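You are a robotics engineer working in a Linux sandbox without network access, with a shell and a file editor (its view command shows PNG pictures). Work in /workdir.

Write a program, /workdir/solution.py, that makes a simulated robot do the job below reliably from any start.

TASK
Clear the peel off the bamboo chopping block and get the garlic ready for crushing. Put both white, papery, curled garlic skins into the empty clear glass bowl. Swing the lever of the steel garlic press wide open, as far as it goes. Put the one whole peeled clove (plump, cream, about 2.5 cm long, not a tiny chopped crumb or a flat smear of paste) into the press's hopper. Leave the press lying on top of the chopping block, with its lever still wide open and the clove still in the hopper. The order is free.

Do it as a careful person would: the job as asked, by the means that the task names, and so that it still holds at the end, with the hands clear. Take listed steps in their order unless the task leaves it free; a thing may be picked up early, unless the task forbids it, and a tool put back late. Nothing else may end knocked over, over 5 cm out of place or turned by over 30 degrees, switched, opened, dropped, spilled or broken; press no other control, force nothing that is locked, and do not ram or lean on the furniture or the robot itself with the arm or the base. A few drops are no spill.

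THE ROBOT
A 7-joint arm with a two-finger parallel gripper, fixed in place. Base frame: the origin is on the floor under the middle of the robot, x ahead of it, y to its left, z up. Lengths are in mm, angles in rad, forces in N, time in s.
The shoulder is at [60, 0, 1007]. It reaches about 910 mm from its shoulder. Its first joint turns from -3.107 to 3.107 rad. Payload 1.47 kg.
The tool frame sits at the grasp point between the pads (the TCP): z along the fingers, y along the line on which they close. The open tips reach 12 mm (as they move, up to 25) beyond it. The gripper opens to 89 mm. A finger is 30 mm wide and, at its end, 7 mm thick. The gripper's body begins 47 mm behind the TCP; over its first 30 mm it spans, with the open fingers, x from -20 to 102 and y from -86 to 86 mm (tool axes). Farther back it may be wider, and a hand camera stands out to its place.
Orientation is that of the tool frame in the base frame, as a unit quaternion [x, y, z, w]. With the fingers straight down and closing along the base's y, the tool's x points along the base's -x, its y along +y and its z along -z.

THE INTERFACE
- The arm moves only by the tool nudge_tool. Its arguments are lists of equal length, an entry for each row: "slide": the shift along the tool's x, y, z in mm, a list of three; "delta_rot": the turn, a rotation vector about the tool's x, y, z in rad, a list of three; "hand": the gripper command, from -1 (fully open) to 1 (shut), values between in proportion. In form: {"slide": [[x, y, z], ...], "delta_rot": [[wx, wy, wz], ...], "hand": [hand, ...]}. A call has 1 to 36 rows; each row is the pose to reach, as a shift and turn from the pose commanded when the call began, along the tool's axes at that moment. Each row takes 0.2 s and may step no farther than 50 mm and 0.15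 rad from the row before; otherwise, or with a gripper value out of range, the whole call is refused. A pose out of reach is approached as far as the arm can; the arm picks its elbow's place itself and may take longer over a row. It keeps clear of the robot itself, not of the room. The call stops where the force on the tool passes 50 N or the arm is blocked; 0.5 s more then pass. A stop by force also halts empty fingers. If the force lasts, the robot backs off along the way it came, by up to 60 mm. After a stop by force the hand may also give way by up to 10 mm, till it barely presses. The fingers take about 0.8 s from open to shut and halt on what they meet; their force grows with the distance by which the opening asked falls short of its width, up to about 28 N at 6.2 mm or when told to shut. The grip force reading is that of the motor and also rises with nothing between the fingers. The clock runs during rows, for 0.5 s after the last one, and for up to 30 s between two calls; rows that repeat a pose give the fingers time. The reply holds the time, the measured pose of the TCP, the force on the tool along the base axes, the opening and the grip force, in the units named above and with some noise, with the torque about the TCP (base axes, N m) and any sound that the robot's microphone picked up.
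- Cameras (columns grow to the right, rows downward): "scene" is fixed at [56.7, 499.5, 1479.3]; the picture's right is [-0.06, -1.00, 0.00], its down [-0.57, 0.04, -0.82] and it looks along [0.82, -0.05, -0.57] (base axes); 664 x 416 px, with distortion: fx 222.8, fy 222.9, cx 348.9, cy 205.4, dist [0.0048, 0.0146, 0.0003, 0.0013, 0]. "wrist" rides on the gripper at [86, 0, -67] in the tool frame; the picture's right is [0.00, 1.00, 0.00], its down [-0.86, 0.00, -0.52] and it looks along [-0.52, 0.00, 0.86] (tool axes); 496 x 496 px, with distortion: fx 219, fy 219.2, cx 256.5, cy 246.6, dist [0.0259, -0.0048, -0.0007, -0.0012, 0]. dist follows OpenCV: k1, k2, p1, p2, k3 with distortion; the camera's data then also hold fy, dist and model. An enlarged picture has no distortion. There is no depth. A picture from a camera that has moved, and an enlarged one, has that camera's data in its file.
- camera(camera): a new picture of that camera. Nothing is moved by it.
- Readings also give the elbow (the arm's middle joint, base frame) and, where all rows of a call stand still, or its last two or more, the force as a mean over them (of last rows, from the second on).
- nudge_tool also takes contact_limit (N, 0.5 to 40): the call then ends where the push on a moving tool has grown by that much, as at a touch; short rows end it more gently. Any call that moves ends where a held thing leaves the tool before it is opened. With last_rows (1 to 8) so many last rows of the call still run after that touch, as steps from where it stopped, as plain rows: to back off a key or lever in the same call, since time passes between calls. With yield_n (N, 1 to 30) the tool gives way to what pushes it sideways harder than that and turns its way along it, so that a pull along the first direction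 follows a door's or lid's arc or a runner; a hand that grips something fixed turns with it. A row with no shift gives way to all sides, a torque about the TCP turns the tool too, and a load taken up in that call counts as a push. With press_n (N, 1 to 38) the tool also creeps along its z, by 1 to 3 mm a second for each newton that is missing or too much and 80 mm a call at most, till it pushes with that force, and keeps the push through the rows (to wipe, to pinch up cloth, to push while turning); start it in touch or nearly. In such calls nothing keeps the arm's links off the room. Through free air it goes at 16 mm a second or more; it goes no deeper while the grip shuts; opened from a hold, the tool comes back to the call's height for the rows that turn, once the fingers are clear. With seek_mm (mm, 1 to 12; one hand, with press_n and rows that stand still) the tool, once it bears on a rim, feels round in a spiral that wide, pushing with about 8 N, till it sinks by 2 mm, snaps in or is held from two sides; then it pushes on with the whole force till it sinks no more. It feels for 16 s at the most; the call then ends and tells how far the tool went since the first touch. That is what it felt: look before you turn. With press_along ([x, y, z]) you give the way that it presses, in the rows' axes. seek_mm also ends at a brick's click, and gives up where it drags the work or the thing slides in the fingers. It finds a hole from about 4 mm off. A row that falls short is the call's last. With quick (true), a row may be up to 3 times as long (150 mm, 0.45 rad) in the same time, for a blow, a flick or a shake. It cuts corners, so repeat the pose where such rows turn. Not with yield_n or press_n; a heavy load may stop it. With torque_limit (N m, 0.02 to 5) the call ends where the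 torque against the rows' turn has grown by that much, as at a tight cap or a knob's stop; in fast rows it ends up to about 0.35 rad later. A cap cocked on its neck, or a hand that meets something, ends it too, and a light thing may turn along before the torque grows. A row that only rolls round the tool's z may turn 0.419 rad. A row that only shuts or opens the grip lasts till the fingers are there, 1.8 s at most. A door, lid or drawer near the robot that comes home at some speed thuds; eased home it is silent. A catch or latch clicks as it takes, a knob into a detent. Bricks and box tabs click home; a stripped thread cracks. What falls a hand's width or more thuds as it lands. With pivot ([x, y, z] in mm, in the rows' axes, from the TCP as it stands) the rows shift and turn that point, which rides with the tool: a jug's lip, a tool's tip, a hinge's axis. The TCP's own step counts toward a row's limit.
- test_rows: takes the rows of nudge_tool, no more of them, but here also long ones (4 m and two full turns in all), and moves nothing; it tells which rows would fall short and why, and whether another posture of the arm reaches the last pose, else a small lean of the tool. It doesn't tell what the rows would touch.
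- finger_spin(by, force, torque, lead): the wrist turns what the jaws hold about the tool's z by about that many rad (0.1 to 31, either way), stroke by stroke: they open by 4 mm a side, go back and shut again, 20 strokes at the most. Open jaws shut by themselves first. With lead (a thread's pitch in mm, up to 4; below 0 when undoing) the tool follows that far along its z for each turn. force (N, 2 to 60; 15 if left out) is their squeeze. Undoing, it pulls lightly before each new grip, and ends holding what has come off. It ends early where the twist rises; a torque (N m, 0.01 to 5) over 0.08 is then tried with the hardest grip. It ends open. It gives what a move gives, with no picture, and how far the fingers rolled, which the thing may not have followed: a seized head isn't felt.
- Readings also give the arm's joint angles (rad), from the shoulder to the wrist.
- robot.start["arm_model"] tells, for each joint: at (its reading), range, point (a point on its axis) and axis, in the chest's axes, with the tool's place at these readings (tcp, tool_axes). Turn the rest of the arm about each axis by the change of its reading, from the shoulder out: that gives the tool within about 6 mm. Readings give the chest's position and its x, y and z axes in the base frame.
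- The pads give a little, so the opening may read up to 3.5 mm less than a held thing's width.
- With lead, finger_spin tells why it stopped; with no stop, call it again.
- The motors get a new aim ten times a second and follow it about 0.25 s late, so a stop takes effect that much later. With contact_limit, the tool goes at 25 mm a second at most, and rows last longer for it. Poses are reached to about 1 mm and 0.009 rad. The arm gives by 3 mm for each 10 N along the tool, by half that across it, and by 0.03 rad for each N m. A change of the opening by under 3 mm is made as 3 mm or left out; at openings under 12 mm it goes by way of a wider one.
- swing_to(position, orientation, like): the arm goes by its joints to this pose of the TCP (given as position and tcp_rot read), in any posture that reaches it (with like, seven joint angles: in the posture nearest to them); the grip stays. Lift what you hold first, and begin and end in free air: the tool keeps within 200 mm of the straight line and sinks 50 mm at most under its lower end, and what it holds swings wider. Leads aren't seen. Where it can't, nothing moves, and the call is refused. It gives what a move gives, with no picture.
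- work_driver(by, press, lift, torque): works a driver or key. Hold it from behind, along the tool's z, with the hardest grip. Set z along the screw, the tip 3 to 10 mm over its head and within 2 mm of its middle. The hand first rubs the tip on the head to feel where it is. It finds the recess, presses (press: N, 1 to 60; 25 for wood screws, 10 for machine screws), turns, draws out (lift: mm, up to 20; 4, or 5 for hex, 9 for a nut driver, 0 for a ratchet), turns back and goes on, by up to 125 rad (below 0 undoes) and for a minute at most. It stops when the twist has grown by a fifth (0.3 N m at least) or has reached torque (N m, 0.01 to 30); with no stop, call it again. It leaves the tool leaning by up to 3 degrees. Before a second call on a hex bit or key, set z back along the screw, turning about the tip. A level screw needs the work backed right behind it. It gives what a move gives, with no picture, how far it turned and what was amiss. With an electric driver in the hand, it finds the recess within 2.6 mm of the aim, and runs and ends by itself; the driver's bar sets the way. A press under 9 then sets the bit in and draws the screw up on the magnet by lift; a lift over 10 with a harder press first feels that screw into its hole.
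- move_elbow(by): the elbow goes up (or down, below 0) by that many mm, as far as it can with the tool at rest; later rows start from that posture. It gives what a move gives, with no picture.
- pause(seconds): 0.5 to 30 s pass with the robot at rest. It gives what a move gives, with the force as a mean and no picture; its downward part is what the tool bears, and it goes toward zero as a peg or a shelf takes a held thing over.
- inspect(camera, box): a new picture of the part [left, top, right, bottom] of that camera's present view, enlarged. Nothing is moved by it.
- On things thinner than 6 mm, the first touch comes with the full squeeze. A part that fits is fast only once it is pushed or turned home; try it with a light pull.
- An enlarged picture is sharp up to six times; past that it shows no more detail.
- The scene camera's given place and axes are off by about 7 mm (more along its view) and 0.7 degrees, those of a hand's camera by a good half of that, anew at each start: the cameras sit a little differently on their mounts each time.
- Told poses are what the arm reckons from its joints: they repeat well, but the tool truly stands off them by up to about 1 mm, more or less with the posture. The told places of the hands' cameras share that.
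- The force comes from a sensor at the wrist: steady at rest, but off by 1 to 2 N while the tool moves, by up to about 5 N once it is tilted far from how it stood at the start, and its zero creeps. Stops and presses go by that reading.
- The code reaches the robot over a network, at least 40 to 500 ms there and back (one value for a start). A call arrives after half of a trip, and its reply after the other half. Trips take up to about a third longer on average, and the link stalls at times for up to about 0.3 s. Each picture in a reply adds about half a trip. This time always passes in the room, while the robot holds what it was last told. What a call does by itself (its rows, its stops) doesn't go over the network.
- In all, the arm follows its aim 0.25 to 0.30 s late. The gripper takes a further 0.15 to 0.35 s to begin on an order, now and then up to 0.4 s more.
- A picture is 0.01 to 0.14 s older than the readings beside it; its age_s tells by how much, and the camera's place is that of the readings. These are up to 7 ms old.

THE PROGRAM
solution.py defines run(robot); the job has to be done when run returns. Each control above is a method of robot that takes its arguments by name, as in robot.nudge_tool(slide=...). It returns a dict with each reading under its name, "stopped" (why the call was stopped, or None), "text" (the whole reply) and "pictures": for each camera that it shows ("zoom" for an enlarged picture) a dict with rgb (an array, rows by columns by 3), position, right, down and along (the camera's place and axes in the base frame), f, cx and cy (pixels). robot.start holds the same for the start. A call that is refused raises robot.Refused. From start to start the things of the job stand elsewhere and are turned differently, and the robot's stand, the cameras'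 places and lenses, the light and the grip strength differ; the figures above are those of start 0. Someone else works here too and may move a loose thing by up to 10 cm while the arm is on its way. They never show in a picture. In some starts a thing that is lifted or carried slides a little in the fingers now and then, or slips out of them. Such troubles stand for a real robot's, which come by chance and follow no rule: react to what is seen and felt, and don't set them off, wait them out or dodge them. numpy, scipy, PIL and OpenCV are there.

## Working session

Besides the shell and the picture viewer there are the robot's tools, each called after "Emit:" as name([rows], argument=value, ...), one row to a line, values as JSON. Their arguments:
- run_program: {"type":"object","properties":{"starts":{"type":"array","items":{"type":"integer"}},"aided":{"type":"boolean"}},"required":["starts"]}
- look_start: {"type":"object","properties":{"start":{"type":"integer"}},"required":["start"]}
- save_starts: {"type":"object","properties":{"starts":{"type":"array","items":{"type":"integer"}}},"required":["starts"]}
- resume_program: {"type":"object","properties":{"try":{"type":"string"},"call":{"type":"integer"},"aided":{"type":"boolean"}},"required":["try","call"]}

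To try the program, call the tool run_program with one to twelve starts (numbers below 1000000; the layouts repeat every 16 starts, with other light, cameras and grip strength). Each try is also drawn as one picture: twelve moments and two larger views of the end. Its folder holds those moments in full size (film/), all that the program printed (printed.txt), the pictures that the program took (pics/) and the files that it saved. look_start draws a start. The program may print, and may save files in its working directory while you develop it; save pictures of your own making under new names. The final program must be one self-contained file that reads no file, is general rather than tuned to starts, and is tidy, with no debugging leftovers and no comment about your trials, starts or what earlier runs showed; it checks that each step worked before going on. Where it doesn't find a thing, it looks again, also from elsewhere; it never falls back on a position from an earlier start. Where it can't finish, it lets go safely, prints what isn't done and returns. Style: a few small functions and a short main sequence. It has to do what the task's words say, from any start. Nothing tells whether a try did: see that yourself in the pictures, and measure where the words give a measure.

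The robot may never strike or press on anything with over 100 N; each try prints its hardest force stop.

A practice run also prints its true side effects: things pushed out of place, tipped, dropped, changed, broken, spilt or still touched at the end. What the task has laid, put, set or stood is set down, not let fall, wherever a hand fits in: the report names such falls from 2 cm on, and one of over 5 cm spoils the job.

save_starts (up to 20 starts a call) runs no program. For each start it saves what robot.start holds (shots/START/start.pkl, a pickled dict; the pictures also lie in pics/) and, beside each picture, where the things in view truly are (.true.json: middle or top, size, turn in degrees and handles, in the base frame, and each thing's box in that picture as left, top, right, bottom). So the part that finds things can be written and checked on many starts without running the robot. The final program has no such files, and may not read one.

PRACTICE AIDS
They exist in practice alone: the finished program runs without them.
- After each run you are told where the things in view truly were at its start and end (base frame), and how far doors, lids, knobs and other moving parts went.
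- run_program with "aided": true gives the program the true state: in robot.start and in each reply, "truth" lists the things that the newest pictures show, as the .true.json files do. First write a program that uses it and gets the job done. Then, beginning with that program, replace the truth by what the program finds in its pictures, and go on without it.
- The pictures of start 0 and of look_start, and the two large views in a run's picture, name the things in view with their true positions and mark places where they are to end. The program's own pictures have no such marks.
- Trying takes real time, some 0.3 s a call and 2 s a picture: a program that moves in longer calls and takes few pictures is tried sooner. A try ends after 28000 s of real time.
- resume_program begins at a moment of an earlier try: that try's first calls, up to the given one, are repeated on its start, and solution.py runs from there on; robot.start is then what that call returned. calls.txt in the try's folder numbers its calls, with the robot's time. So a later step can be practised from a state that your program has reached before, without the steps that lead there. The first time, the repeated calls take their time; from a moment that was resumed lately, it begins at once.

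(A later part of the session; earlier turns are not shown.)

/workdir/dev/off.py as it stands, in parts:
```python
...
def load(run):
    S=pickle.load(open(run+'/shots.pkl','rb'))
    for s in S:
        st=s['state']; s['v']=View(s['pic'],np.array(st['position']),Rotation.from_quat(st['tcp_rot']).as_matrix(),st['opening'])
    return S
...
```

```bash
cd /workdir; cat dev/see0.py; cat dev/see1.py
```

```text
from types import SimpleNamespace as NS
def grid(middle, half, step):
    x, y = np.meshgrid(*(np.arange(-h, h + step / 2, step) for h in np.broadcast_to(half, 2)), indexing="ij")
    return np.stack([x, y, 0 * x], -1) + middle
def tones(rgb):
    r, g, b = np.log(cv2.GaussianBlur(rgb.astype(np.float32), (0, 0), 0.7) + 4).transpose(2, 0, 1)
    return np.dstack([(r + g + b) / 3, (r + g) / 2 - b, r - g])
def disc(radius):
    return cv2.getStructuringElement(cv2.MORPH_ELLIPSE, (2 * radius + 1,) * 2)
def crispness(colour, seen):
    colour = np.dstack([cv2.GaussianBlur(colour[..., k], (0, 0), blur) for k, blur in enumerate((0.8, 1.3, 1.3))])
    slopes = np.stack(np.gradient(colour - cv2.GaussianBlur(colour, (0, 0), 3), axis=(0, 1)), 2)
    plain = seen
    for _ in range(4):
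        weights = np.linalg.inv(np.cov(slopes[plain][::7].reshape(-1, 3).T)).astype(np.float32)
        crisp = np.sqrt(np.sum(slopes @ weights * slopes, (2, 3)) / 6)
        plain = seen & (crisp < 2)
    return crisp * seen


def enclosed(edges):
    patches, _ = ndimage.label(cv2.morphologyEx(np.uint8(edges), cv2.MORPH_CLOSE, disc(3)) == 0)
    ground = (np.bincount(patches.ravel())[patches] > 4000) & (patches > 0)
    return cv2.dilate(cv2.erode(np.uint8(~ground), disc(11)), disc(8))
def find_bits(view, middle, half, wood, dbg=None):
    points = grid(middle, half, 0.5)
    seen = cv2.erode(view.sample(view.free, points), disc(6)) > 0
    colour = view.sample(tones(view.rgb), points)
    crisp = crispness(colour, seen)
    ridge = np.log(cv2.dilate(crisp, disc(2)) + 0.1)
    colour = cv2.GaussianBlur(colour, (0, 0), 1.5) - wood
    masks = [enclosed(crisp > level) for level in (1.9, 2.4, 3.0, 4.0, 5.5)]
    masks.append(cv2.morphologyEx(np.uint8(seen & (colour[..., 2] - colour[..., 1] > 0.07)), cv2.MORPH_OPEN, disc(5)))
    bits = []
    for mask in masks:
        for outline in cv2.findContours(mask, cv2.RETR_LIST, cv2.CHAIN_APPROX_NONE)[0]:
            if not 200 < cv2.contourArea(outline) < 6000: continue
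            blob = cv2.drawContours(np.zeros_like(mask), [outline], 0, 1, -1) > 0
            tone = np.median(colour[blob], 0)
            flat = points[blob][np.linalg.norm((colour[blob] - tone)[:, 1:], axis=1) < 0.1]
            if len(flat)<100: continue
            spread, axes = np.linalg.eigh(np.cov(flat[:, :2].T))
            bits.append(NS(at=flat.mean(0), heading=np.arctan2(axes[1, 1], axes[0, 1]), size=4 * np.sqrt(spread[::-1]), outline=outline, score=ridge[outline[:,0,1],outline[:,0,0]].mean()+0.5*np.log(len(flat)/1400),
                       colour=tone+wood, rough=np.percentile(crisp[blob],20), area=len(flat)/4, fill=len(flat)/4/(4*np.pi*np.sqrt(spread.prod()))))
    out=[]
    for b in sorted(bits,key=lambda b:-b.score):
        if all(np.linalg.norm(b.at-o.at)>14 for o in out): out.append(b)
    if dbg is not None:
        im=view.sample(view.rgb,points)[...,::-1].copy(); im[~seen]//=2
        cv2.drawContours(im,[b.outline for b in bits],-1,(255,0,0),1); cv2.drawContours(im,[b.outline for b in out],-1,(0,0,255),1)
        dbg.append((im,cv2.applyColorMap(np.clip(crisp*32,0,255).astype(np.uint8),cv2.COLORMAP_TURBO)))
    return out
def wire(*lines, step=5.0, weight=1.0):
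    """Short strokes along polylines; each is two ends of x, y, z and weight."""
    pieces = []
    for line in lines:
        for a, b in zip(line[:-1], line[1:]):
            stops = np.linspace([*a, weight], [*b, weight], max(2, round(np.linalg.norm(np.subtract(a, b)) / step) + 1))
            pieces.append(np.stack([stops[:-1], stops[1:]], 1))
    return np.concatenate(pieces)
def mirrored(*wires):
    return np.concatenate(wires + tuple(w * [1, -1, 1, 1] for w in wires))
PIVOT=np.array([0,0,35.5])
LEVER=mirrored(wire([(-4, 9.5, 41), (181, 9.5, 43)],step=6), wire([(-4, 0, 41), (-4, 9, 41)], [(181, 0, 43), (181, 9, 43)],step=2.5),
    wire([(-40,9.5,41),(-14,9.5,41)],[(191,9.5,43),(217,9.5,43)],weight=-1), wire([(5,2,41),(175,2,43)],step=6,weight=-0.7))
def raised(angle):
    w=LEVER[LEVER[:,0,3]>0].copy(); w[...,:3]=(w[...,:3] - PIVOT) @ Rotation.from_euler("y", angle).as_matrix() + PIVOT
    return w
RAILS = mirrored(wire([(7.5, 10, 29), (7.5, 15.5, 29), (42.5, 15.5, 29), (42.5, 10, 29)], [(-6, 15, 40), (6, 15, 40)], step=2.5))
SHUT_PRESS = np.concatenate([RAILS, LEVER])
OPEN_PRESS = np.concatenate([RAILS, mirrored(wire([(7.5, 0, 29), (7.5, 10, 29)], [(42.5, 0, 29), (42.5, 10, 29)], step=1.5),wire([(46, 9.5, 28), (105, 9.5, 15), (180, 9.5, 8.5)],step=8))])
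BOWL = wire(69 * heading(np.linspace(0, 2 * np.pi, 73)) + 64 * UP,step=6)
BLOCK = wire([(175, 225, 0), (-175, 225, 0), (-175, -225, 0), (175, -225, 0), (175, 225, 0)], step=12)
def placed(points, place):
    """points of a thing in the base frame; place = x,y,z,heading (any leading shape)."""
    place=np.asarray(place); p=place.reshape(place.shape[:-1]+(1,)*(np.ndim(points)-1)+(4,))
    points=np.asarray(points,float)
    xy=(points[...,0]+1j*points[...,1])*np.exp(1j*p[...,3])
    return np.stack([xy.real+p[...,0],xy.imag+p[...,1],points[...,2]+p[...,2]],-1)
EPS=0.05
def edge_field(colour, blur):
    """Per pixel, how clearly an edge runs there; twice its direction is the phase."""
    down, across = np.gradient(cv2.GaussianBlur(colour[...,:2], (0, 0), 0.6), axis=(0, 1))
    slope = across + 1j * down
    field = -np.sum(slope ** 2, 2) / (np.sum(np.abs(slope) ** 2, 2) + EPS ** 2)
    return cv2.GaussianBlur(np.dstack([field.real, field.imag]), (0, 0), blur)
def phases(ends, model):
    return np.exp(2j * np.angle(np.diff(ends[..., 0] + 1j * ends[..., 1])[..., 0])) * model[:, 0, 3]
def sweep(views, model, middle, half, turns, step=2.0, n=1, dbg=None):
    reach = int(np.hypot(*model[..., :2].T).max() / step) + 2
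    points = grid(middle + np.median(model[..., 2]) * UP, np.add(half, reach * step), step).transpose(1,0,2)
    seen = [cv2.erode(v.sample(v.free, points), disc(3))[..., None] for v in views]
    field = sum(edge_field(v.sample(tones(v.rgb), points), 0.7) * s for v, s in zip(views, seen)) / (sum(seen)+np.float32(0.5))
    scores = []
    for turn in turns:
        ends = placed(model, [0, 0, 0, turn])
        stencil = np.zeros((2 * reach + 1,) * 2, np.complex64)
        x, y, _ = np.round(ends.mean(1).T / step).astype(int) + reach
        np.add.at(stencil, (y, x), phases(ends, model) / np.sum(model[:,0,3]>0))
        scores.append(cv2.matchTemplate(field, np.dstack([stencil.real, stencil.imag]), cv2.TM_CCORR))
    scores=np.array(scores); best=scores.max(0); out=[]
    for _ in range(n):
        y,x=np.unravel_index(best.argmax(),best.shape); out.append((np.r_[points[y+reach,x+reach,:2],middle[2],turns[scores[:,y,x].argmax()]],best[y,x]))
        cv2.circle(best,(int(x),int(y)),int(30/step),0,-1)
    if dbg is not None: dbg.append(heat(np.linalg.norm(field,axis=2),1))
    return out
def agreement(views, model, places):
    ends = placed(model, places)
    total = count = 0
    for v in views:
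        px = v.project(ends)
        at = px.mean(-2).astype(np.float32)
        got = cv2.remap(v.edges, at, None, cv2.INTER_LINEAR); seen = cv2.remap(v.free, at, None, cv2.INTER_NEAREST)
        total = total + (seen * ((got[..., 0] - 1j * got[..., 1]) * phases(px, model)).real).sum(1)
        count = count + seen @ (model[:,0,3]>0).astype(float)
    return total / np.maximum(count, 0.5 * np.sum(model[:,0,3]>0))
def settle(views, model, place, span=6.0):
    for v in views: v.edges=edge_field(tones(v.rgb),1.5)
    steps = np.stack(np.meshgrid(*[np.linspace(-1, 1, 9)] * 2, 0, np.linspace(-1, 1, 9)/np.abs(model).max()*1.5), -1).reshape(-1, 4)
    for size in (span, span / 2, span / 6):
        places = place + size * steps
        scores = agreement(views, model, places)
        place = places[scores.argmax()]
    return place, scores.max()
```

```bash
cd /workdir; cat dev/aidlib.py; cat dev/job1.py; cat dev/tail.py; cat dev/off.py; cat dev/cache.py
```

```text
TRUTH={}
SHOTS=[]; HELD=set()
def snap(arm,tag,p=None,half=None):
    robot=arm.robot
    if p is None:
        r=robot.camera(camera='wrist'); pic=r['pictures']['wrist']
    else:
        c=robot.start['pictures']['wrist']
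        R0=Rotation.from_quat(robot.start['tcp_rot']).as_matrix(); M=arm.axes@R0.T
        d=np.array(p)-(arm.tcp+M@(c['position']-robot.start['position'])); z=d@M@c['along']
        x=c['cx']+c['f']*(d@M@c['right'])/z; y=c['cy']+c['f']*(d@M@c['down'])/z; h=min(247,max(42,half*c['f']/z))
        x=np.clip(x,h,496-h); y=np.clip(y,h,496-h)
        r=robot.inspect(camera='wrist',box=[int(x-h),int(y-h),int(x+h),int(y+h)]); pic=r['pictures']['zoom']
    SHOTS.append(dict(tag=tag,pic=pic,truth=r['truth'],state={k:v for k,v in arm.state.items() if k not in('truth','pictures')}))
    for n in ('glass scraps bowl','garlic press','peeled garlic clove'):
        if n in TRUTH and T(r,n) and n not in HELD and np.linalg.norm(np.array(TRUTH[n][0]['centre'])-T(r,n)[0]['centre'])>6: print('MOVED',n,tag,arm.state['time_s'],TRUTH[n][0]['centre'],T(r,n)[0]['centre'],T(r,n)[0]['tilt'])
    for n in set(t['name'] for t in r['truth']):
        if n in ('garlic skin','crumb of garlic','garlic paste'):
            if len(T(r,n))>=len(TRUTH.get(n,[])): TRUTH[n]=T(r,n)
        else: TRUTH[n]=T(r,n)
    return r
def cam_to(arm,c,yaw,pitch=0.):
    q=pose_at([0,0,0],yaw,pitch)
    arm.move(np.array(c,float)-tool_axes(q)@[86,0,-92],yaw,pitch)
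def over(arm,p,h,side=0):
    p=np.array(p,float); yaw=arm.bearing(p)+np.pi+side
    cam_to(arm,p+[0,0,h],yaw,-0.54)
def st(arm,tag='st'):
    r=snap(arm,tag)
    for t in T(r,'garlic press'): print('  press',t['centre'],t['yaw'],t['tilt'],t['foot_top_z'],end='')
    for t in T(r,'garlic press lever'): print('  lever',t['now'],t['pivot'],end='')
    for t in T(r,'peeled garlic clove'): print('  clove',t['centre'],t['yaw'],t['tilt'],end='')
    print(); return r
RG=125; T0=np.radians(67)
def swing(piv,psi,n=28,end=141):
    out=[]
    for a in np.radians(np.linspace(0,end,n+1)):
        q=pose_at([0,0,0],psi,a-T0)
        q[:3]=piv+(heading(psi)*np.cos(a+0.035)+UP*np.sin(a+0.035))*RG
        out.append(q)
    return out
def segdist(P,A,B):
    t=np.clip(np.sum((P-A)*(B-A),-1)/np.sum((B-A)**2,-1),0,1)
    return np.linalg.norm(A+t[...,None]*(B-A)-P,axis=-1)
def plan(arm,blk,clove,debris,bowl):
    X,Y,A=[v.ravel() for v in np.meshgrid(np.arange(-140,141,10),np.arange(-190,191,10),np.radians(np.arange(0,360,5)))]
    P=np.c_[blk[0]+X,blk[1]+Y,0*X]; U=heading(A); E=P+183*U; z0=lambda p:np.r_[p[:2],0]
    m=[]
    for Q in (P,E): m+=[175-np.abs(Q[:,0]-blk[0])-40,225-np.abs(Q[:,1]-blk[1])-40]
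    for d,r in debris: m.append(segdist(z0(d),P,E)-r-22)
    m.append(segdist(z0(clove),P,E)-55); m.append(segdist(z0(clove),P,P-140*U)-110)
    m.append(segdist(z0(bowl),P-200*U,P+300*U)-70-40)
    piv=P+[0,0,blk[2]+36]
    for a in (0,np.radians(141)):
        along=U*np.sin(a-T0)-UP*np.cos(a-T0)
        m.append(ARM_REACH-8-arm.stretch(piv+(U*np.cos(a)+UP*np.sin(a))*RG,along))
    rel=np.abs(wrap(A-arm.bearing(P)))
    m.append((np.radians(45)-np.abs(rel-np.pi/2))*150)
    m=np.array(m); sc=-np.sum(np.exp(-m/12),0); k=np.argmax(sc)
    print('plan',(piv[k]-blk).round(),np.degrees(A[k]).round(),'rel',np.degrees(rel[k]).round(),m[:4,k].min().round(),m[4:-6,k].min(initial=99).round(),m[-6:,k].round())
    return piv[k],arm.easy_yaw(P[k],A[k])
def near(r,name,c): return min(T(r,name),key=lambda x:np.linalg.norm(x['centre']-c))
def pick(arm,t,want=None):
    c=np.array(t['centre']); name=t['name']; arm.jaws=89
    over(arm,c,220 if want is None else 300); t=near(snap(arm,'top '+name,c,70),name,c)
    for k in range(3):
        c=np.array(t['centre']); ys=[arm.easy_yaw(c,np.radians(t['yaw'])+k*np.pi) for k in (0,1)]
        yaw=arm.easy_yaw(c,ys[0],np.pi) if want is None else min(ys,key=lambda y:abs(y-want))
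        g=np.r_[c[:2],t['foot_top_z'][0]]; arm.jaws=32
        if want is not None and k==0: arm.move(g+[0,0,180],yaw)
        arm.move(g+[0,0,45],yaw); t=near(snap(arm,'hover '+name,c,60),name,c)
        if np.linalg.norm(t['centre']-c)<3: break
        print('MOVED',name,arm.state['time_s'],c,t['centre'])
    arm.shift([0,0,-22],step=15); arm.shift([0,0,-28],step=3,contact_limit=2)
    if want is not None: arm.shift([0,0,1.5])
    HELD.add(name)
    o=arm.set_jaws(8); F=arm.state['ft_force']; q=arm.pose
    arm.shift([0,0,15],step=10); r=snap(arm,'held '+name,arm.pose[:3],40); print('grip',t['size'],q[:3].round(),np.degrees(q[4:]).round(),o,F,arm.state['opening'],near(r,name,c)['centre'])
    return arm.state['opening']>9.5
def job(arm):
    for c,yaw,pit in [([430,-220,1330],np.pi,-0.54),([430,220,1330],np.pi,-0.54),([500,30,1280],np.pi/2,0),([500,-30,1280],1.5*np.pi,0)]:
        cam_to(arm,c,yaw,pit); snap(arm,'survey')
    blk=np.array(TRUTH['chopping block top'][0]['top']); b=arm.bearing(blk); mid=blk-heading(b)*60
    for rel,pit,back in [(1.5*np.pi,0,90),(np.pi,-0.54,0),(np.pi,0,90),(0.5*np.pi,0,90)]:
        cam_to(arm,mid+[0,0,230]-heading(b+rel)*back,b+rel,pit); snap(arm,'calib'); snap(arm,'calibzoom',mid,150)
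    cam_to(arm,blk+[-60,0,330],np.pi,-0.54); snap(arm,'block',blk,250)
    debris=[(np.array(t['centre']),max(t['size'][:2])/2 if 'size' in t else 18) for t in TRUTH['crumb of garlic']+TRUTH['garlic paste']]
    B=lambda:np.array(TRUTH['glass scraps bowl'][0]['centre'])
    for t in list(TRUTH['garlic skin']):
      for trial in range(3):
        if not pick(arm,t): t=near(snap(arm,'lost'),t['name'],np.array(t['centre'])); print('MISSED',t['centre']); arm.shift([0,0,60]); continue
        arm.shift([0,0,17]); ok=True
        for k in range(3):
            b=np.r_[B()[:2],955]; ok=ok and arm.move(b,arm.easy_yaw(b,arm.pose[3],np.pi),step=25); r=snap(arm,'overbowl')
            if np.linalg.norm(B()[:2]-b[:2])<5: break
        if not ok: t=near(r,t['name'],arm.pose[:3]); print('LOST',arm.pose[:3].round(),t['centre'],t['tilt']); arm.shift([0,0,60]); continue
        b[2]=888; arm.move(b+[0,0,15],step=15); arm.move(b-[0,0,4],step=3,contact_limit=2); print('bowl z',arm.pose[2].round(1),arm.state['opening'])
        arm.shift([0,0,1]); arm.set_jaws(34); arm.move(b+[0,0,120]); break
    arm.jaws=89
    over(arm,B(),260); r=snap(arm,'bowl',B(),130); print([(t['centre']-B()).tolist() for t in T(r,'garlic skin')])
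    c=np.array(TRUTH['garlic press'][0]['centre'])
    over(arm,c,260); snap(arm,'press',c,130)
    cam_to(arm,c+[0,0,230]-heading(arm.bearing(c)+np.pi)*110,arm.bearing(c)+np.pi); snap(arm,'press',c,130)
    piv,psi=plan(arm,blk,np.array(TRUTH['peeled garlic clove'][0]['centre']),debris,B())
    for k in range(3):
        pr=TRUTH['garlic press'][0]; psi0=np.radians(pr['yaw']); c=np.array(pr['centre'])
        g=c-heading(psi0)*57; g[2]=880+6; yaw=arm.easy_yaw(g,psi0,np.pi); arm.jaws=50
        arm.move(g+[0,0,70],yaw); snap(arm,'hover press')
        if np.linalg.norm(TRUTH['garlic press'][0]['centre']-c)<4: break
    HELD.add('garlic press')
    arm.move(g,step=10,contact_limit=6); arm.set_jaws(0); show(arm,'press')
    arm.move(g+[0,0,75],step=15); snap(arm,'held press')
    q=piv+heading(psi)*31+[0,0,-30]; y2=arm.easy_yaw(q,yaw+psi-psi0)
    ok=arm.move(q+[0,0,32],y2,step=20,turn=0.08); st(arm,'held press')
    if not ok: show(arm,'LOST'); arm.jaws=89; arm.shift([0,0,100]); over(arm,TRUTH['garlic press'][0]['centre'],260); st(arm,'lost press'); return
    arm.move(q-[0,0,4],step=5,contact_limit=4); arm.set_jaws(55)
    arm.move(q+[0,0,130]); r=st(arm,'placed'); HELD.discard('garlic press')
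    piv=np.array(TRUTH['garlic press lever'][0]['pivot']); psi=arm.easy_yaw(piv,np.radians(TRUTH['garlic press'][0]['yaw']))
    arc=swing(piv,psi); arm.jaws=45
    arm.follow([arc[0]+[0,0,100,0,0,0]]); arm.follow([arc[0]+[0,0,35,0,0,0]]); snap(arm,'prelever')
    arm.follow([arc[0]],step=8,contact_limit=5); arm.set_jaws(0)
    arm.follow(arc[1:5]); snap(arm,'swing'); arm.follow(arc[5:]); show(arm,'swung')
    arm.set_jaws(45); arm.shift(-arm.axes[:,2]*75); arm.shift([0,0,110])
    hop=piv+heading(psi)*25; y3=arm.easy_yaw(hop,psi+np.pi)
    arm.move(hop+[0,0,200],y3); arm.jaws=89
    cam_to(arm,hop+[0,0,200]+heading(psi)*110,y3); r=snap(arm,'open',hop+heading(psi)*20,100); st(arm,'openfull')
    hop=np.array(TRUTH['garlic press hopper'][0]['top']); psi=np.radians(TRUTH['garlic press'][0]['yaw'])
    arm.shift([0,0,80]); t=TRUTH['peeled garlic clove'][0]; c=np.array(t['centre'])
    arm.move(c+[0,0,200],arm.bearing(c)+np.pi)
    if not pick(arm,t,y3): print('MISSED clove'); return
    ok=arm.move(np.r_[arm.pose[:2],923+36],y3,step=15)
    ok=ok and arm.move(np.r_[hop[:2],923+38]+heading(psi)*30,y3,step=15); snap(arm,'nearhop',hop+[0,0,25],50)
    if not ok: st(arm,'LOST clove'); return
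    arm.move(np.r_[hop[:2],923+38],step=10,contact_limit=3); snap(arm,'overhop',hop+[0,0,25],50)
    arm.move(np.r_[hop[:2],923+15],step=3,contact_limit=2)
    arm.shift([0,0,1.5]); arm.set_jaws(30)
    arm.shift(heading(psi)*15+[0,0,40]); arm.jaws=89; arm.shift([0,0,80]); snap(arm,'end',hop,60); st(arm); print(hop)
def run(robot):
    import contextlib,traceback
    arm=Arm(robot)
    with open('log.txt','w') as f, contextlib.redirect_stdout(f):
        try: job(arm)
        except Exception: traceback.print_exc(file=f)
    pickle.dump(SHOTS,open('shots.pkl','wb'))
import sys,glob
for f in ['arm','view']+sys.argv[0:0]: exec(open(f'/workdir/dev/{f}.py').read())
def load(run):
    S=pickle.load(open(run+'/shots.pkl','rb'))
    for s in S:
        st=s['state']; s['v']=View(s['pic'],np.array(st['position']),Rotation.from_quat(st['tcp_rot']).as_matrix(),st['opening'])
    return S
def hit(v,px,z):
    d=v.sights([px])[0]@v.frame.T; return v.position+d*(z-v.position[2])/d[2]
np.set_printoptions(precision=2,suppress=True,linewidth=170)
exec(open('/workdir/dev/off.py').read())
import os
def loadc(run):
    S=load(run); f=run+'/mount.npy'
    if not os.path.exists(f): np.save(f,calibrate([s['v'] for s in S if s['tag'] in('survey','calib')])[0])
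    m=np.load(f)
    for s in S: s['v'].remount(m); s['v'].free=s['v'].not_hand()
    return S
def montage(ims,cols,name='tmp/m.png'):
    ims=list(ims)
    while len(ims)%cols: ims.append(np.zeros_like(ims[0]))
    cv2.imwrite(name,np.vstack([np.hstack(ims[i:i+cols]) for i in range(0,len(ims),cols)]))
def heat(x,top): return cv2.applyColorMap(np.clip(x/top*255,0,255).astype(np.uint8),cv2.COLORMAP_TURBO)
```

```bash
cd /workdir; cat dev/exp3.py; echo ------; cat tmp/b.py; echo -----; cat tmp/s.py; echo -----; cat tmp/f.py; echo ----; cat dev/multi.py; cat shots/0/pics/*wrist*.true.json | head -c 3500
```

```text
def near(r,name,c): return min(T(r,name),key=lambda x:np.linalg.norm(x['centre']-c))
def pick(arm,t,tag=''):
    c=np.array(t['centre']); name=t['name']; arm.jaws=89
    arm.shift([0,0,max(1,1050-arm.pose[2])])
    over(arm,c,220); t=near(snap(arm,'top '+name+tag,c,80),name,c); c=np.array(t['centre']); z=923 if c[2]>915 else 880
    yaw=arm.easy_yaw(c,np.radians(t['yaw']),np.pi); g=np.r_[c[:2],z]
    arm.jaws=33; arm.move(np.r_[g[:2],1030],yaw); arm.move(g+[0,0,50],yaw); snap(arm,'hover '+name+tag,c,60); arm.move(g+[0,0,10],yaw,step=15,contact_limit=3)
    arm.move(g-[0,0,4],yaw,step=2,contact_limit=2); arm.shift([0,0,-2 if 'skin' in name else 2])
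    for tg in np.arange(26,6,-3.1):
        o=arm.set_jaws(tg)
        if arm.state['gripper_force']>4: break
    arm.move(np.r_[g[:2],955],yaw,step=10); print('pick',name,c,t['tilt'],t['yaw'],t['foot_top_z'],'o',o,arm.state['opening'],arm.state['gripper_force'])
    return arm.state['gripper_force']>2
def drop(arm,name,p):
    arm.move(p,step=20); arm.set_jaws(35); arm.jaws=89; arm.shift([0,0,100]); over(arm,np.r_[p[:2],900],300); t=near(snap(arm,'lost '+name,np.r_[p[:2],900],150),name,np.array(p))
    print('dropped',name,np.round(t['centre']-p),t['tilt'],t['yaw'],t['foot_top_z']); return t
def job(arm):
    for c,yaw,pit in [([430,-220,1330],np.pi,-0.54),([430,220,1330],np.pi,-0.54),([500,30,1280],np.pi/2,0),([500,-30,1280],1.5*np.pi,0)]:
        cam_to(arm,c,yaw,pit); snap(arm,'survey')
    blk=np.array(TRUTH['chopping block top'][0]['top']); bowl=np.array(TRUTH['glass scraps bowl'][0]['centre'])
    cam_to(arm,blk+[-120,0,330],np.pi,-0.54); snap(arm,'block',blk,260)
    t=TRUTH['peeled garlic clove'][0]
    for d in ([-50,-85,36],[20,-150,36]):
        if pick(arm,t): t=drop(arm,t['name'],blk+d)
        cam_to(arm,blk+[-120,0,330],np.pi,-0.54); snap(arm,'block',blk,260)
    pick(arm,t); drop(arm,t['name'],blk+[-75,-20,36]); cam_to(arm,blk+[-120,0,330],np.pi,-0.54); snap(arm,'block',blk,260)
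    pr=np.array(TRUTH['garlic press'][0]['centre']); u=heading(np.radians(TRUTH['garlic press'][0]['yaw']))
    X,Y=np.meshgrid(np.arange(-120,150,10),np.arange(-470,-270,10)); P=np.c_[blk[0]+X.ravel(),blk[1]+Y.ravel(),0*X.ravel()]
    ok=(np.linalg.norm(P[:,:2]-bowl[:2],axis=1)>135)&(segdist(P,np.r_[(pr-90*u)[:2],0],np.r_[(pr+90*u)[:2],0])>70)&(np.hypot(P[:,0]-60,P[:,1])<660); P=P[ok]
    rng=np.random.default_rng(0); used=[]
    for t in list(TRUTH['garlic skin']):
        for k in range(3):
            if not pick(arm,t,' again' if k else ''): print('MISS'); arm.shift([0,0,60]); t=near(snap(arm,'missed'),t['name'],np.array(t['centre'])); continue
            p=P[rng.integers(len(P))]+[0,0,955]; t=drop(arm,t['name'],p)
        P=P[np.linalg.norm(P[:,:2]-t['centre'][:2],axis=1)>60]
        if not len(P): break
------
exec(open('dev/cache.py').read()); exec(open('dev/see0.py').read())
dbg=[];bad=[];R={}
for run in sorted(glob.glob('runs/01[14]*')):
    S=loadc(run)
    blk=np.array([t for s in S for t in s['truth'] if t['name']=='chopping block top'][0]['top'])
    v=[s for s in S if s['tag']=='block'][0]['v']; G=grid(blk,(120,200),4); bc=np.median(v.sample(tones(v.rgb),G).reshape(-1,3),0)
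    for s in S:
        w=s['tag'].split()[0]; D=[]
        if w=='block': mid,half=blk+[0,0,6],(195,245); ts=[t for t in s['truth'] if t['name'] in('garlic skin','peeled garlic clove','garlic paste','crumb of garlic')]
        elif w in('top','hover','lost') and 'press' not in s['tag'] and s['tag']!='lost':
            t=min([t for t in s['truth'] if t['name'] in s['tag']],key=lambda t:np.linalg.norm(s['v'].project(np.array(t['centre']))-248)); mid,half=np.r_[t['centre'][:2],929 if t['centre'][2]>915 else 886],60; ts=[t]
        else: continue
        t0=time.time(); B=find_bits(s['v'],mid,half,bc,D); dt=time.time()-t0
        for t in ts:
            b=min(B,key=lambda b:np.linalg.norm((b.at-t['centre'])[:2])) if B else None
            e=np.linalg.norm((b.at-t['centre'])[:2]) if b else 99
            if e<8: R.setdefault((t['name'],w,t['centre'][2]>915),[]).append([e,*b.size,b.rough,b.fill,np.exp(b.score),*(b.colour-bc)[1:],(b.colour-bc)@[0,1,-1]])
            if e>4 and t['name'] in('garlic skin','peeled garlic clove'):
                print(run,s['tag'],t['name'],round(e,1),b and b.size.round()); o=((np.array(t['centre'][:2])-mid[:2]+half)*2).astype(int); o=np.clip(o,100,np.array(D[0][0].shape[:2])-100)
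                bad+=[x[o[0]-100:o[0]+100,o[1]-100:o[1]+100] for x in D[0]]
        if w=='block': dbg.append(cv2.resize(D[0][0],None,fx=0.5,fy=0.5,interpolation=cv2.INTER_AREA))
for k in sorted(R): a=np.array(R[k]); print(k,len(a),'\n   ',a.min(0),'\n   ',np.median(a,0),'\n   ',a.max(0))
montage(dbg[:9],3); montage(bad[:48],8,'tmp/m2.png')
-----
exec(open('dev/cache.py').read()); exec(open('dev/see0.py').read()); exec(open('dev/see1.py').read())
def first(S,n): return [t for s in S for t in s['truth'] if t['name']==n][0]
for run in sorted(glob.glob('runs/01[14]*'))+['runs/008_start8','runs/008_start1']:
    S=loadc(run); V=[s['v'] for s in S if s['tag']=='survey'][:4]; zc,zb=880,923; print(run[5:],end='')
    pr=first(S,'garlic press'); tp=np.r_[first(S,'garlic press lever')['pivot'][:2],np.radians(pr['yaw'])]
    for name,model,mid,half,turns,step,tr in [('block',BLOCK,[570,150,zb],(250,350),np.radians(np.arange(0,180,2)),4.,np.r_[first(S,'chopping block top')['top'][:2],0]),('bowl',BOWL,[600,0,zc],(350,600),[0.],2.,np.r_[first(S,'glass scraps bowl')['centre'][:2],0]),('press',SHUT_PRESS,[550,-100,zc],(330,480),np.radians(np.arange(0,360,3)),2.,tp)]:
        C=sweep(V,model,np.array(mid,float),half,turns,step,3 if name=='press' else 2)
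        F=[settle(V,model,c[0]) for c in C]
        print('  ',name,' | '.join(f"{np.linalg.norm(f[0][:2]-tr[:2]):.0f}"+(f"/{np.degrees(wrap(f[0][3]-tr[2])):.0f}" if name=='press' else '')+f" {c[1]:.2f} {f[1]:.2f}" for c,f in zip(C,F)),end='')
    print()
-----
exec(open('dev/cache.py').read()); exec(open('dev/see0.py').read()); exec(open('dev/see1.py').read())
rng=np.random.default_rng(0); R={}
for run in sorted(glob.glob('runs/011*')):
    S=loadc(run)
    for s in S:
        g=lambda n:[t for t in s['truth'] if t['name']==n]
        if s['tag'] in('press','hover press','placed','prelever','open','openfull','nearhop','overhop','end') and g('garlic press lever') and g('garlic press'):
            lv=g('garlic press lever')[0]; tp=np.r_[lv['pivot'][:2],923 if lv['pivot'][2]>940 else 880,np.radians(g('garlic press')[0]['yaw'])]
            op=lv['now']>90; M,W=(OPEN_PRESS,SHUT_PRESS) if op else (SHUT_PRESS,OPEN_PRESS)
            p,sc=settle([s['v']],M,tp+rng.uniform(-1,1,4)*[4,4,0,0.03]); e=placed([25,0,0],p)-placed([25,0,0],tp); u=heading(tp[3])
            wrong=max(settle([s['v']],M,tp+d)[1] for d in [np.r_[u*20,0],np.r_[-u*20,0],np.r_[heading(tp[3]+1.57)*22,0],np.r_[u*177,np.pi]])
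            lever=[agreement([s['v']],raised(np.radians(a)),p[None])[0] for a in (0,120,130,140,150)]
            R.setdefault((s['tag'],op),[]).append([e@u,e@heading(tp[3]+1.57),np.degrees(p[3]-tp[3]),sc,wrong,settle([s['v']],W,tp)[1],*lever])
for k in R: a=np.array(R[k]); print(k,len(a),'\n   ',a.min(0),'\n   ',a.max(0))
----
import sys,pickle,cv2,numpy as np,glob
runs=sorted(glob.glob(sys.argv[1])); cols=int(sys.argv[2]); size=int(sys.argv[3]); keys=sys.argv[4:]
ims=[]
for r in runs:
  S=pickle.load(open(r+'/shots.pkl','rb'))
  for k in keys:
    tag,_,n=k.partition(':'); sel=[s for s in S if s['tag']==tag]
    if n: sel=sel[int(n):][:1]
    for s in sel:
        im=cv2.resize(s['pic']['rgb'][...,::-1],(size,size),interpolation=cv2.INTER_AREA); cv2.putText(im,f"{r[-11:]} {s['tag']}",(5,15),0,0.45,(0,255,255)); ims.append(im)
while len(ims)%cols: ims.append(np.zeros_like(ims[0]))
cv2.imwrite('tmp/m.png',np.vstack([np.hstack(ims[i:i+cols]) for i in range(0,len(ims),cols)]))
{"time_s": 0.0, "things": [{"name": "garlic skin", "centre": [738.0, 218.0, 929.0], "size": [35.0, 21.0, 13.0], "yaw": 116.0, "tilt": 0, "foot_top_z": [923.0, 936.0]}, {"name": "glass scraps bowl", "centre": [709.0, -84.0, 913.0], "size": [140.0, 140.0, 65.0], "yaw": -90.0, "tilt": 0, "foot_top_z": [880.0, 945.0], "box": [215, 290, 274, 341]}, {"name": "garlic skin", "centre": [574.0, 294.0, 931.0], "size": [37.0, 17.0, 16.0], "yaw": 179.0, "tilt": 0, "foot_top_z": [923.0, 939.0], "box": [418, 264, 430, 282]}, {"name": "garlic press lever", "centre": [563.0, -265.0, 916.0], "handles": [[499.0, -300.0, 920.0]], "moves": "turns", "axis": [-0.48, 0.88, 0.0], "pivot": [635.0, -225.0, 916.0], "now": -0.0, "shut_open": [0.0, 140.0], "box": [117, 225, 188, 294]}, {"name": "peeled garlic clove", "centre": [617.0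, 274.0, 930.0], "size": [25.0, 17.0, 14.0], "yaw": -90.0, "tilt": 0, "foot_top_z": [923.0, 937.0], "box": [401, 285, 413, 292]}, {"name": "garlic press hopper", "top": [613.0, -237.0, 884.0], "size": [32.0, 28.0], "yaw": -151.0}, {"name": "garlic press", "centre": [558.0, -268.0, 901.0], "size": [190.0, 34.0, 42.0], "yaw": -151.0, "tilt": 0, "foot_top_z": [880.0, 922.0], "box": [127, 217, 192, 295]}, {"name": "chopping block top", "top": [617.0, 274.0, 923.0], "size": [410.0, 310.0], "yaw": -90.0}, {"name": "garlic paste", "centre": [472.0, 213.0, 925.0], "corners": [[488.0, 203.0, 924.0], [477.0, 226.0, 924.0], [453.0, 222.0, 925.0], [461.0, 206.0, 924.0]], "top_z": 927.0, "box": [390, 216, 413, 238]}, {"name": "garlic paste", "centre": [489.0, 252.0, 925.0], "corners": [[505.0, 254.0, 925.0], [486.0, 265.0, 925.0], [471.0, 251.0, 923.0], [489.0, 234.0, 923.0]], "top_z": 928.0, "box": [406, 226, 427, 245]}]}
```

View /workdir/start0/pics/000_scene.png

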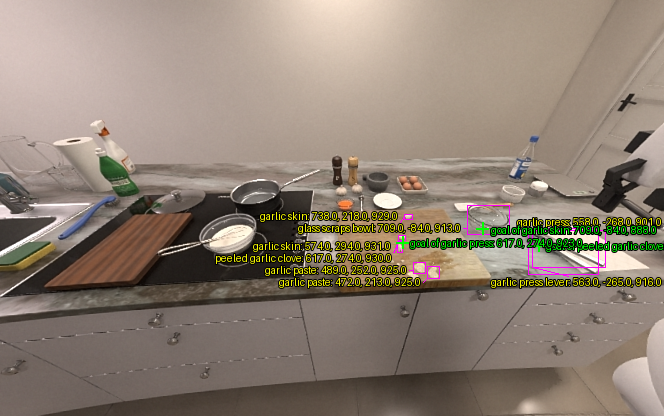

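```bash
cd /workdir; python3 dev/multi.py 'runs/011_start0' 4 400 survey block bowl press open prelever end placed; ls runs | tail -30
```

```text
002_start4
003_start4
004_start4
005_start4
006_start8
007_start8
008_start1
008_start8
009_start11
010_start11
011_start0
011_start2
011_start3
011_start5
011_start6
011_start9
012_start2
013_start0
013_start6
014_start10
014_start13
014_start4
014_start7
```

View /workdir/tmp/m.png

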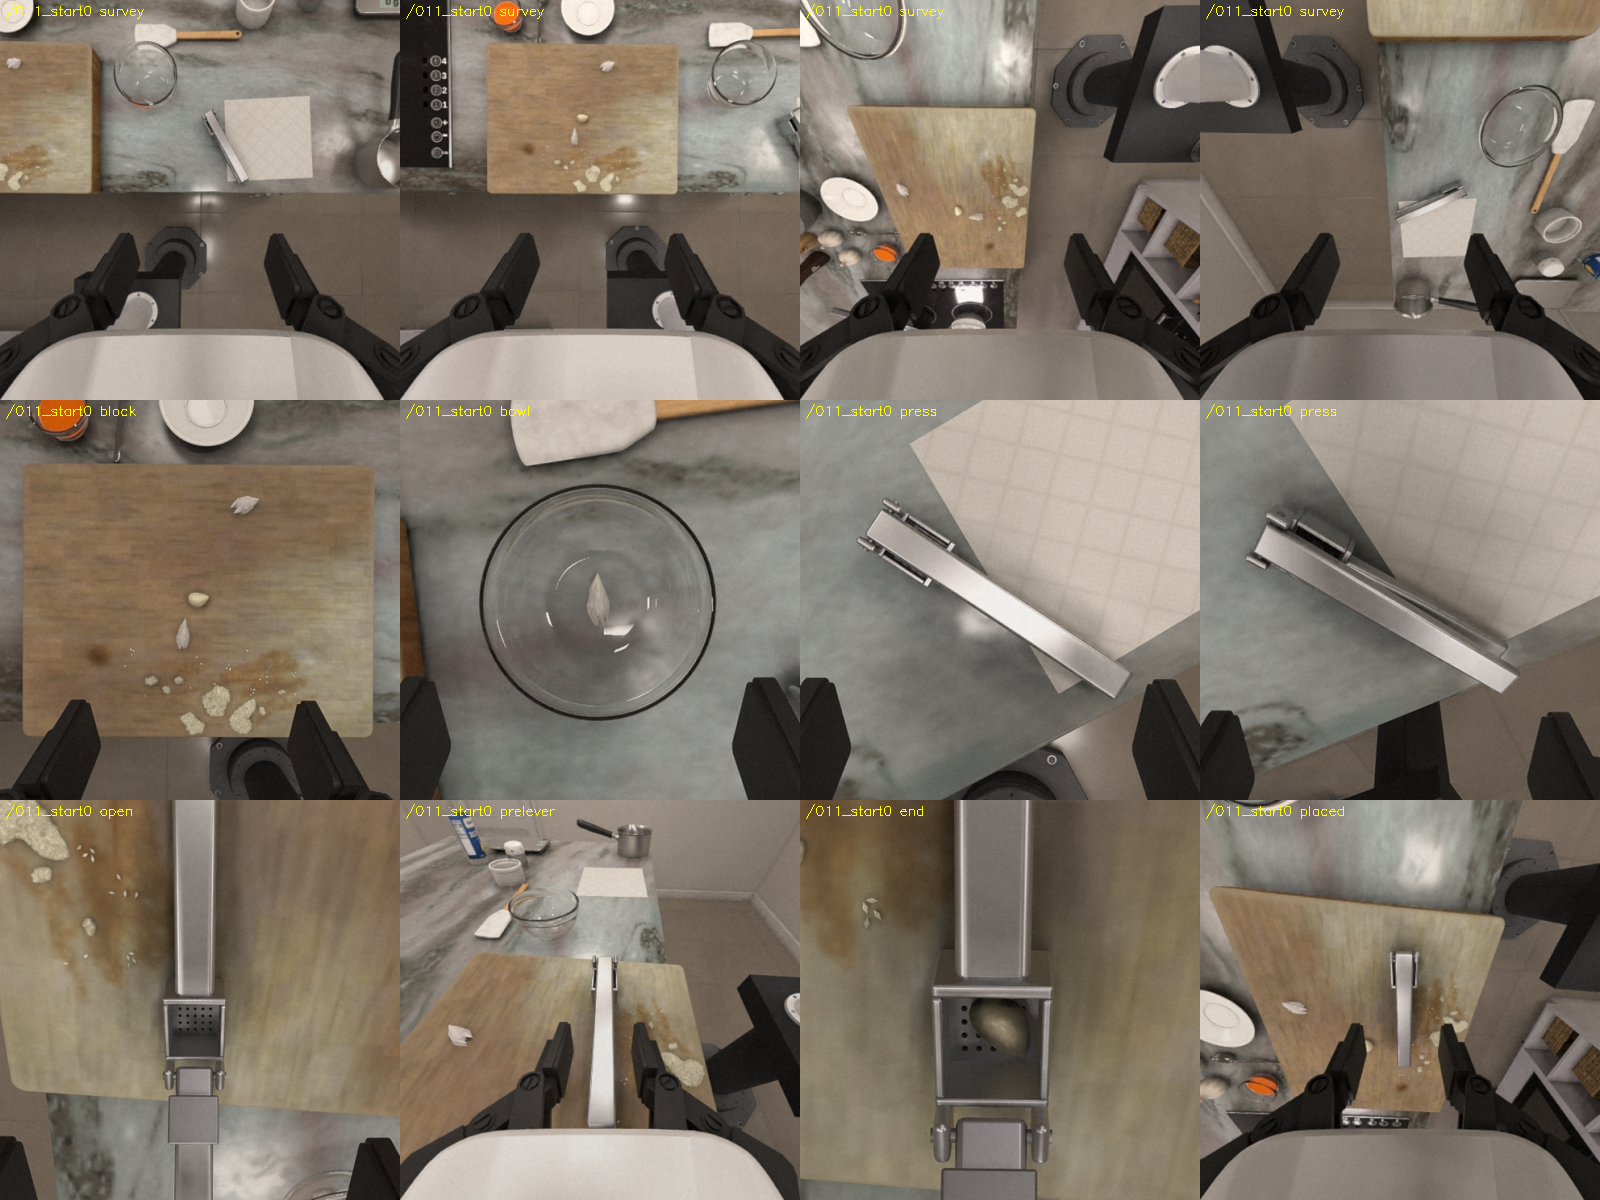

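```bash
cd /workdir; grep -H -E "MOVED|LOST|left the|held thing|MISS" runs/00[5-9]*/log.txt runs/01[01]*/log.txt runs/00[5-9]*/printed.txt 2>/dev/null | cut -c1-220; echo; cat runs/011_start3/log.txt | cut -c1-230; ls runs/011_start3
```

```text
runs/008_start1/log.txt:   STOP row 2: the held thing left the tool;  [-2.6 -1.5 -8.4]
runs/010_start11/log.txt:   STOP row 3: the held thing left the tool;  [-1.   0.2 -9.2]
runs/010_start11/log.txt:   STOP row 3: the held thing left the tool;  [-1.   0.3 -9.9]
runs/010_start11/log.txt:   STOP row 3: the held thing left the tool;  [ -2.4  -0.4 -15. ]
runs/011_start0/log.txt:MISSED [738.0, 214.0, 929.0]
runs/011_start0/log.txt:MISSED [738.0, 213.0, 929.0]
runs/011_start0/log.txt:MISSED [728.0, 203.0, 929.0]
runs/011_start2/log.txt:MISSED [626.0, 45.0, 929.0]
runs/011_start2/log.txt:   STOP row 2: the held thing left the tool;  [-3.   0.4 -8.4]
runs/011_start2/log.txt:MISSED [625.0, 45.0, 929.0]
runs/011_start3/log.txt:   STOP row 2: the held thing left the tool;  [-0.7  1.2 -5. ]
runs/011_start3/log.txt:MISSED [676.0, 280.0, 929.0]
runs/011_start3/log.txt:   STOP row 2: the held thing left the tool;  [-0.2 -0.1 -1.8]
runs/011_start3/log.txt:MISSED [674.0, 282.0, 929.0]
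runs/011_start6/log.txt:   STOP row 2: the held thing left the tool;  [-3.3  1.2 -6.7]
runs/011_start6/log.txt:MISSED [536.0, 65.0, 929.0]
runs/011_start6/log.txt:   STOP row 2: the held thing left the tool;  [-4.  -0.4 -9.3]
runs/011_start6/log.txt:MISSED [534.0, 67.0, 929.0]
runs/011_start6/log.txt:   STOP row 6: the held thing left the tool;  [-0.1 -0.1  0.3]
runs/011_start6/log.txt:MOVED garlic press nearhop 201.8 [415.0, -335.0, 901.0] [352.0, -552.0, 901.0] 0
runs/011_start9/log.txt:MISSED [462.0, -28.0, 929.0]
runs/007_start8/printed.txt:   STOP stopped in row 3: the held thing left the tool; the commanded pose is now the measured one [-8.000e-01 -1.800e-01 -1.812e+01  0.000e+00 -1.000e-02  0.000e+00]
runs/007_start8/printed.txt:   STOP stopped in row 5: the held thing left the tool; the commanded pose is now the measured one [ 2.5570e+01  2.1699e+02 -2.5000e+00  2.3300e+00  1.4000e-01  7.0000e-02]

   STOP row 10: the force on the tool changed [-0.3 -0.2  3.2]
   STOP row 2: the held thing left the tool;  [-0.7  1.2 -5. ]
grip [35.0, 21.0, 13.0] [675. 279. 927.] [1. 0.] 15.6 [-0.2, -1.1, 5.6] 6.9 [676.0, 280.0, 929.0]
MISSED [676.0, 280.0, 929.0]
   STOP row 10: the force on the tool changed [-0.  -0.5  4.4]
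   STOP row 2: the held thing left the tool;  [-0.2 -0.1 -1.8]
grip [35.0, 21.0, 13.0] [677. 280. 926.] [2. 0.] 18.0 [0.1, 0.6, 0.4] 6.9 [674.0, 282.0, 929.0]
MISSED [674.0, 282.0, 929.0]
   STOP row 10: the force on the tool changed [-0.1 -0.1  3.8]
   STOP  [-1.8  1.  -6. ]
grip [35.0, 21.0, 13.0] [675. 282. 928.] [0. 0.] 13.5 [-1.3, -2.7, 6.9] 12.9 [676.0, 284.0, 938.0]
   STOP row 6: the force on the tool changed  [ 0.5 -0.5  7.6]
bowl z 891.6 12.9
   STOP row 10: the force on the tool changed [0.6 0.2 5.4]
grip [37.0, 17.0, 16.0] [560. 233. 923.] [0. 0.] 15.6 [0.3, -1.0, 1.6] 15.6 [559.0, 233.0, 946.0]
   STOP row 5: the force on the tool changed  [ 0.4  0.2 12.8]
bowl z 896.8 15.6
[[-2.0, -4.0, -22.0], [10.0, 21.0, -22.0]]
plan [-60. 160.  36.] 315.0 rel 89.0 25.0 71.0 [ 16.  61. 197.  21.  36. 115.]
press 132.8 [ 491.1 -185.9  886.3] [175.9   0.    0.2] F [-0.6, -0.3, 0.7] o 33.9 28.0 q [-0.3  0.1 -0.1  2.1  0.   0.9 -0.3]
  press [520.0, 322.0, 973.0] -45.0 0 [952.0, 995.0]  lever -0.0 [458.0, 385.0, 989.0]  clove [518.0, 224.0, 930.0] -90.0 0
   STOP row 7: the force on the tool changed  [-0.  -0.4  3.9]
  press [521.0, 322.0, 944.0] -45.0 0 [923.0, 965.0]  lever -0.0 [459.0, 384.0, 959.0]  clove [518.0, 224.0, 930.0] -90.0 0
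swung 161.7 [ 387.9  455.3 1035.5] [314.7  52.5 -52.5] F [-0.1, 0.1, 1.7] o 20.7 27.8 q [ 1.2  0.8  0.3  1.1 -1.2  2.1 -1. ]
  press [524.0, 320.0, 944.0] -45.0 0 [923.0, 965.0]  lever 140.0 [462.0, 382.0, 959.0]  clove [518.0, 224.0, 930.0] -90.0 0
   STOP row 10: the force on the tool changed [0.4 0.3 5. ]
grip [25.0, 17.0, 14.0] [518. 224. 925.] [0. 0.] 16.8 [0.3, -0.2, 0.0] 16.8 [519.0, 224.0, 945.0]
   STOP row 5: the force on the tool changed  [ 0.7  0.5 15.3]
  press [524.0, 320.0, 944.0] -45.0 0 [923.0, 965.0]  lever 140.0 [462.0, 382.0, 959.0]  clove [476.0, 361.0, 935.0] -40.0 0
[480. 365. 927.]
calls.txt
film
film.png
log.txt
mount.npy
pics
printed.txt
shots.pkl
solution.py
```

```bash
cd /workdir; cat > tmp/lay.py <<'E'
import json,glob,numpy as np
for s in range(16):
    th={}
    for f in glob.glob(f'shots/{s}/pics/*.true.json'):
        for t in json.load(open(f))['things']: th.setdefault(t['name'],{})[tuple(t.get('centre',t.get('top')))]=t
    b=np.array(list(th['chopping block top'])[0]); r=lambda n:[(int(k[0]-b[0]),int(k[1]-b[1]),int(v.get('yaw',0))) for k,v in th.get(n,{}).items()]
    print(s,b[:2],th['chopping block top'][tuple(b)]['yaw'],'skins',r('garlic skin'),'clove',r('peeled garlic clove'),'bowl',r('glass scraps bowl')[0][:2],'press',r('garlic press'))
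E
python3 tmp/lay.py
```

```text
0 [617. 274.] -90.0 skins [(121, -56, 116), (-43, 20, 179)] clove [(0, 0, -90)] bowl (92, -358) press [(-59, -542, -151)]
1 [518. 324.] -90.0 skins [(5, -188, 40), (65, 41, 172)] clove [(0, 0, -90)] bowl (85, -351) press [(5, -511, 8)]
2 [467. 224.] -90.0 skins [(160, -174, -98), (146, -92, -180)] clove [(0, 0, -90)] bowl (65, -387) press [(-113, -438, 63)]
3 [518. 224.] -90.0 skins [(156, 56, 65), (42, 9, -16)] clove [(-1, 0, -90)] bowl (109, -356) press [(-83, -406, 176)]
4 [468. 124.] -90.0 skins [(108, -1, -41), (-42, -88, 40)] clove [(-1, 0, -90)] bowl (68, -329) press [(-102, -430, -89)]
5 [568. 324.] -90.0 skins [(77, -55, -99), (-122, -147, 130)] clove [(0, 0, -90)] bowl (63, -340) press [(-147, -492, -98)]
6 [518. 174.] -90.0 skins [(17, -111, -13), (146, -192, 52)] clove [(-1, 0, -90)] bowl (48, -455) press [(-113, -507, -107)]
7 [518. 274.] -90.0 skins [(119, -56, 59), (41, 32, -125)] clove [(0, 0, -90)] bowl (79, -346) press [(-68, -516, 18)]
8 [668. 274.] -90.0 skins [(74, -110, 16), (86, -146, 110)] clove [(0, 0, -90)] bowl (102, -324) press [(-68, -486, -90)]
9 [518. 174.] -90.0 skins [(-58, -200, 38), (110, 68, -142)] clove [(-1, 0, -90)] bowl (102, -324) press [(-44, -394, -113)]
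10 [468. 124.] -90.0 skins [(27, 63, 110), (150, 58, 145)] clove [(-1, 0, -90)] bowl (91, -389) press [(-96, -324, -138)]
11 [568. 174.] -90.0 skins [(-5, 72, 161), (-89, -46, -49)] clove [(-1, 0, -90)] bowl (84, -414) press [(-108, -530, -103)]
12 [618. 174.] -90.0 skins [(10, -207, 144), (-40, -175, -89)] clove [(-1, 0, -90)] bowl (91, -404) press [(-119, -463, 67)]
13 [517. 274.] -90.0 skins [(62, 106, 29), (1, -174, -33)] clove [(0, 0, -90)] bowl (40, -330) press [(48, -536, 34)]
14 [518. 124.] -90.0 skins [(-44, -161, -147), (105, 27, 0)] clove [(-1, 0, -90)] bowl (59, -312) press [(-19, -494, 48)]
15 [517. 274.] -90.0 skins [(7, 78, 130), (86, -34, -80)] clove [(0, 0, -90)] bowl (67, -342) press [(-54, -338, -86)]
```

```bash
cd /workdir; cut -c1-250 runs/011_start6/log.txt; grep -c . runs/011_start6/calls.txt; tail -12 runs/011_start6/printed.txt | cut -c1-300
```

```text
   STOP row 10: the force on the tool changed [0.1 0.2 4.7]
   STOP row 2: the held thing left the tool;  [-3.3  1.2 -6.7]
grip [35.0, 21.0, 13.0] [539.  62. 930.] [ 1. -0.] 14.0 [1.2, -1.6, 9.6] 5.6 [536.0, 65.0, 929.0]
MISSED [536.0, 65.0, 929.0]
   STOP row 10: the force on the tool changed [-0.1  0.1  5.4]
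   STOP row 2: the held thing left the tool;  [-4.  -0.4 -9.3]
grip [35.0, 21.0, 13.0] [539.  66. 932.] [1. 0.] 10.8 [1.3, -1.2, 11.2] 6.4 [534.0, 67.0, 929.0]
MISSED [534.0, 67.0, 929.0]
   STOP row 10: the force on the tool changed [0.3 0.3 5.6]
grip [35.0, 21.0, 13.0] [534.  67. 924.] [ 0. -0.] 20.4 [0.3, -0.2, 0.9] 20.4 [534.0, 67.0, 944.0]
   STOP row 7: the force on the tool changed  [ 0.  -0.3  1.6]
bowl z 885.6 20.4
   STOP row 10: the force on the tool changed [ 0.4 -0.5  4.4]
grip [37.0, 17.0, 16.0] [665. -19. 924.] [0. 0.] 15.5 [0.3, -0.7, 1.0] 15.5 [664.0, -18.0, 946.0]
   STOP row 4: the force on the tool changed  [ 1.   0.1 13.9]
bowl z 897.9 15.5
[[0.0, -1.0, -22.0], [1.0, 15.0, -16.0]]
plan [  90. -120.   36.] 95.0 rel 89.0 45.0 99.0 [ 25.  41.  38.  25.  35. 116.]
press 122.5 [ 421.9 -278.3  886. ] [73.   0.   0.2] F [0.0, -0.3, -0.2] o 34.0 22.6 q [-0.7  0.   0.1  2.2  0.   0.9  1.2]
   STOP row 6: the held thing left the tool;  [-0.1 -0.1  0.3]
  press [413.0, -337.0, 901.0] -110.0 0 [880.0, 922.0]  lever -0.0 [444.0, -254.0, 916.0]  clove [517.0, 174.0, 930.0] -90.0 0
  press [413.0, -337.0, 901.0] -110.0 0 [880.0, 922.0]  lever -0.0 [444.0, -254.0, 916.0]  clove [517.0, 174.0, 930.0] -90.0 0
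swung 155.6 [ 478.6 -159.1  994.2] [250.5 -24.6 -68.6] F [-0.5, 0.5, 4.9] o 20.9 22.5 q [-0.2  0.3  0.4  1.9 -1.1  1.9 -0.7]
  press [415.0, -335.0, 901.0] -110.0 0 [880.0, 922.0]  lever 140.0 [445.0, -252.0, 916.0]  clove [517.0, 174.0, 930.0] -90.0 0
   STOP row 10: the force on the tool changed [0.3 0.  5. ]
grip [25.0, 17.0, 14.0] [516. 174. 925.] [-0.  0.] 16.8 [0.2, -0.2, 0.0] 16.8 [516.0, 174.0, 945.0]
MOVED garlic press nearhop 201.8 [415.0, -335.0, 901.0] [352.0, -552.0, 901.0] 0
  press [352.0, -552.0, 901.0] -115.0 0 [880.0, 922.0]  lever 140.0 [390.0, -472.0, 916.0]  clove [377.0, -245.0, 887.0] 66.0 0
[ 436. -276.  885.]
137
```

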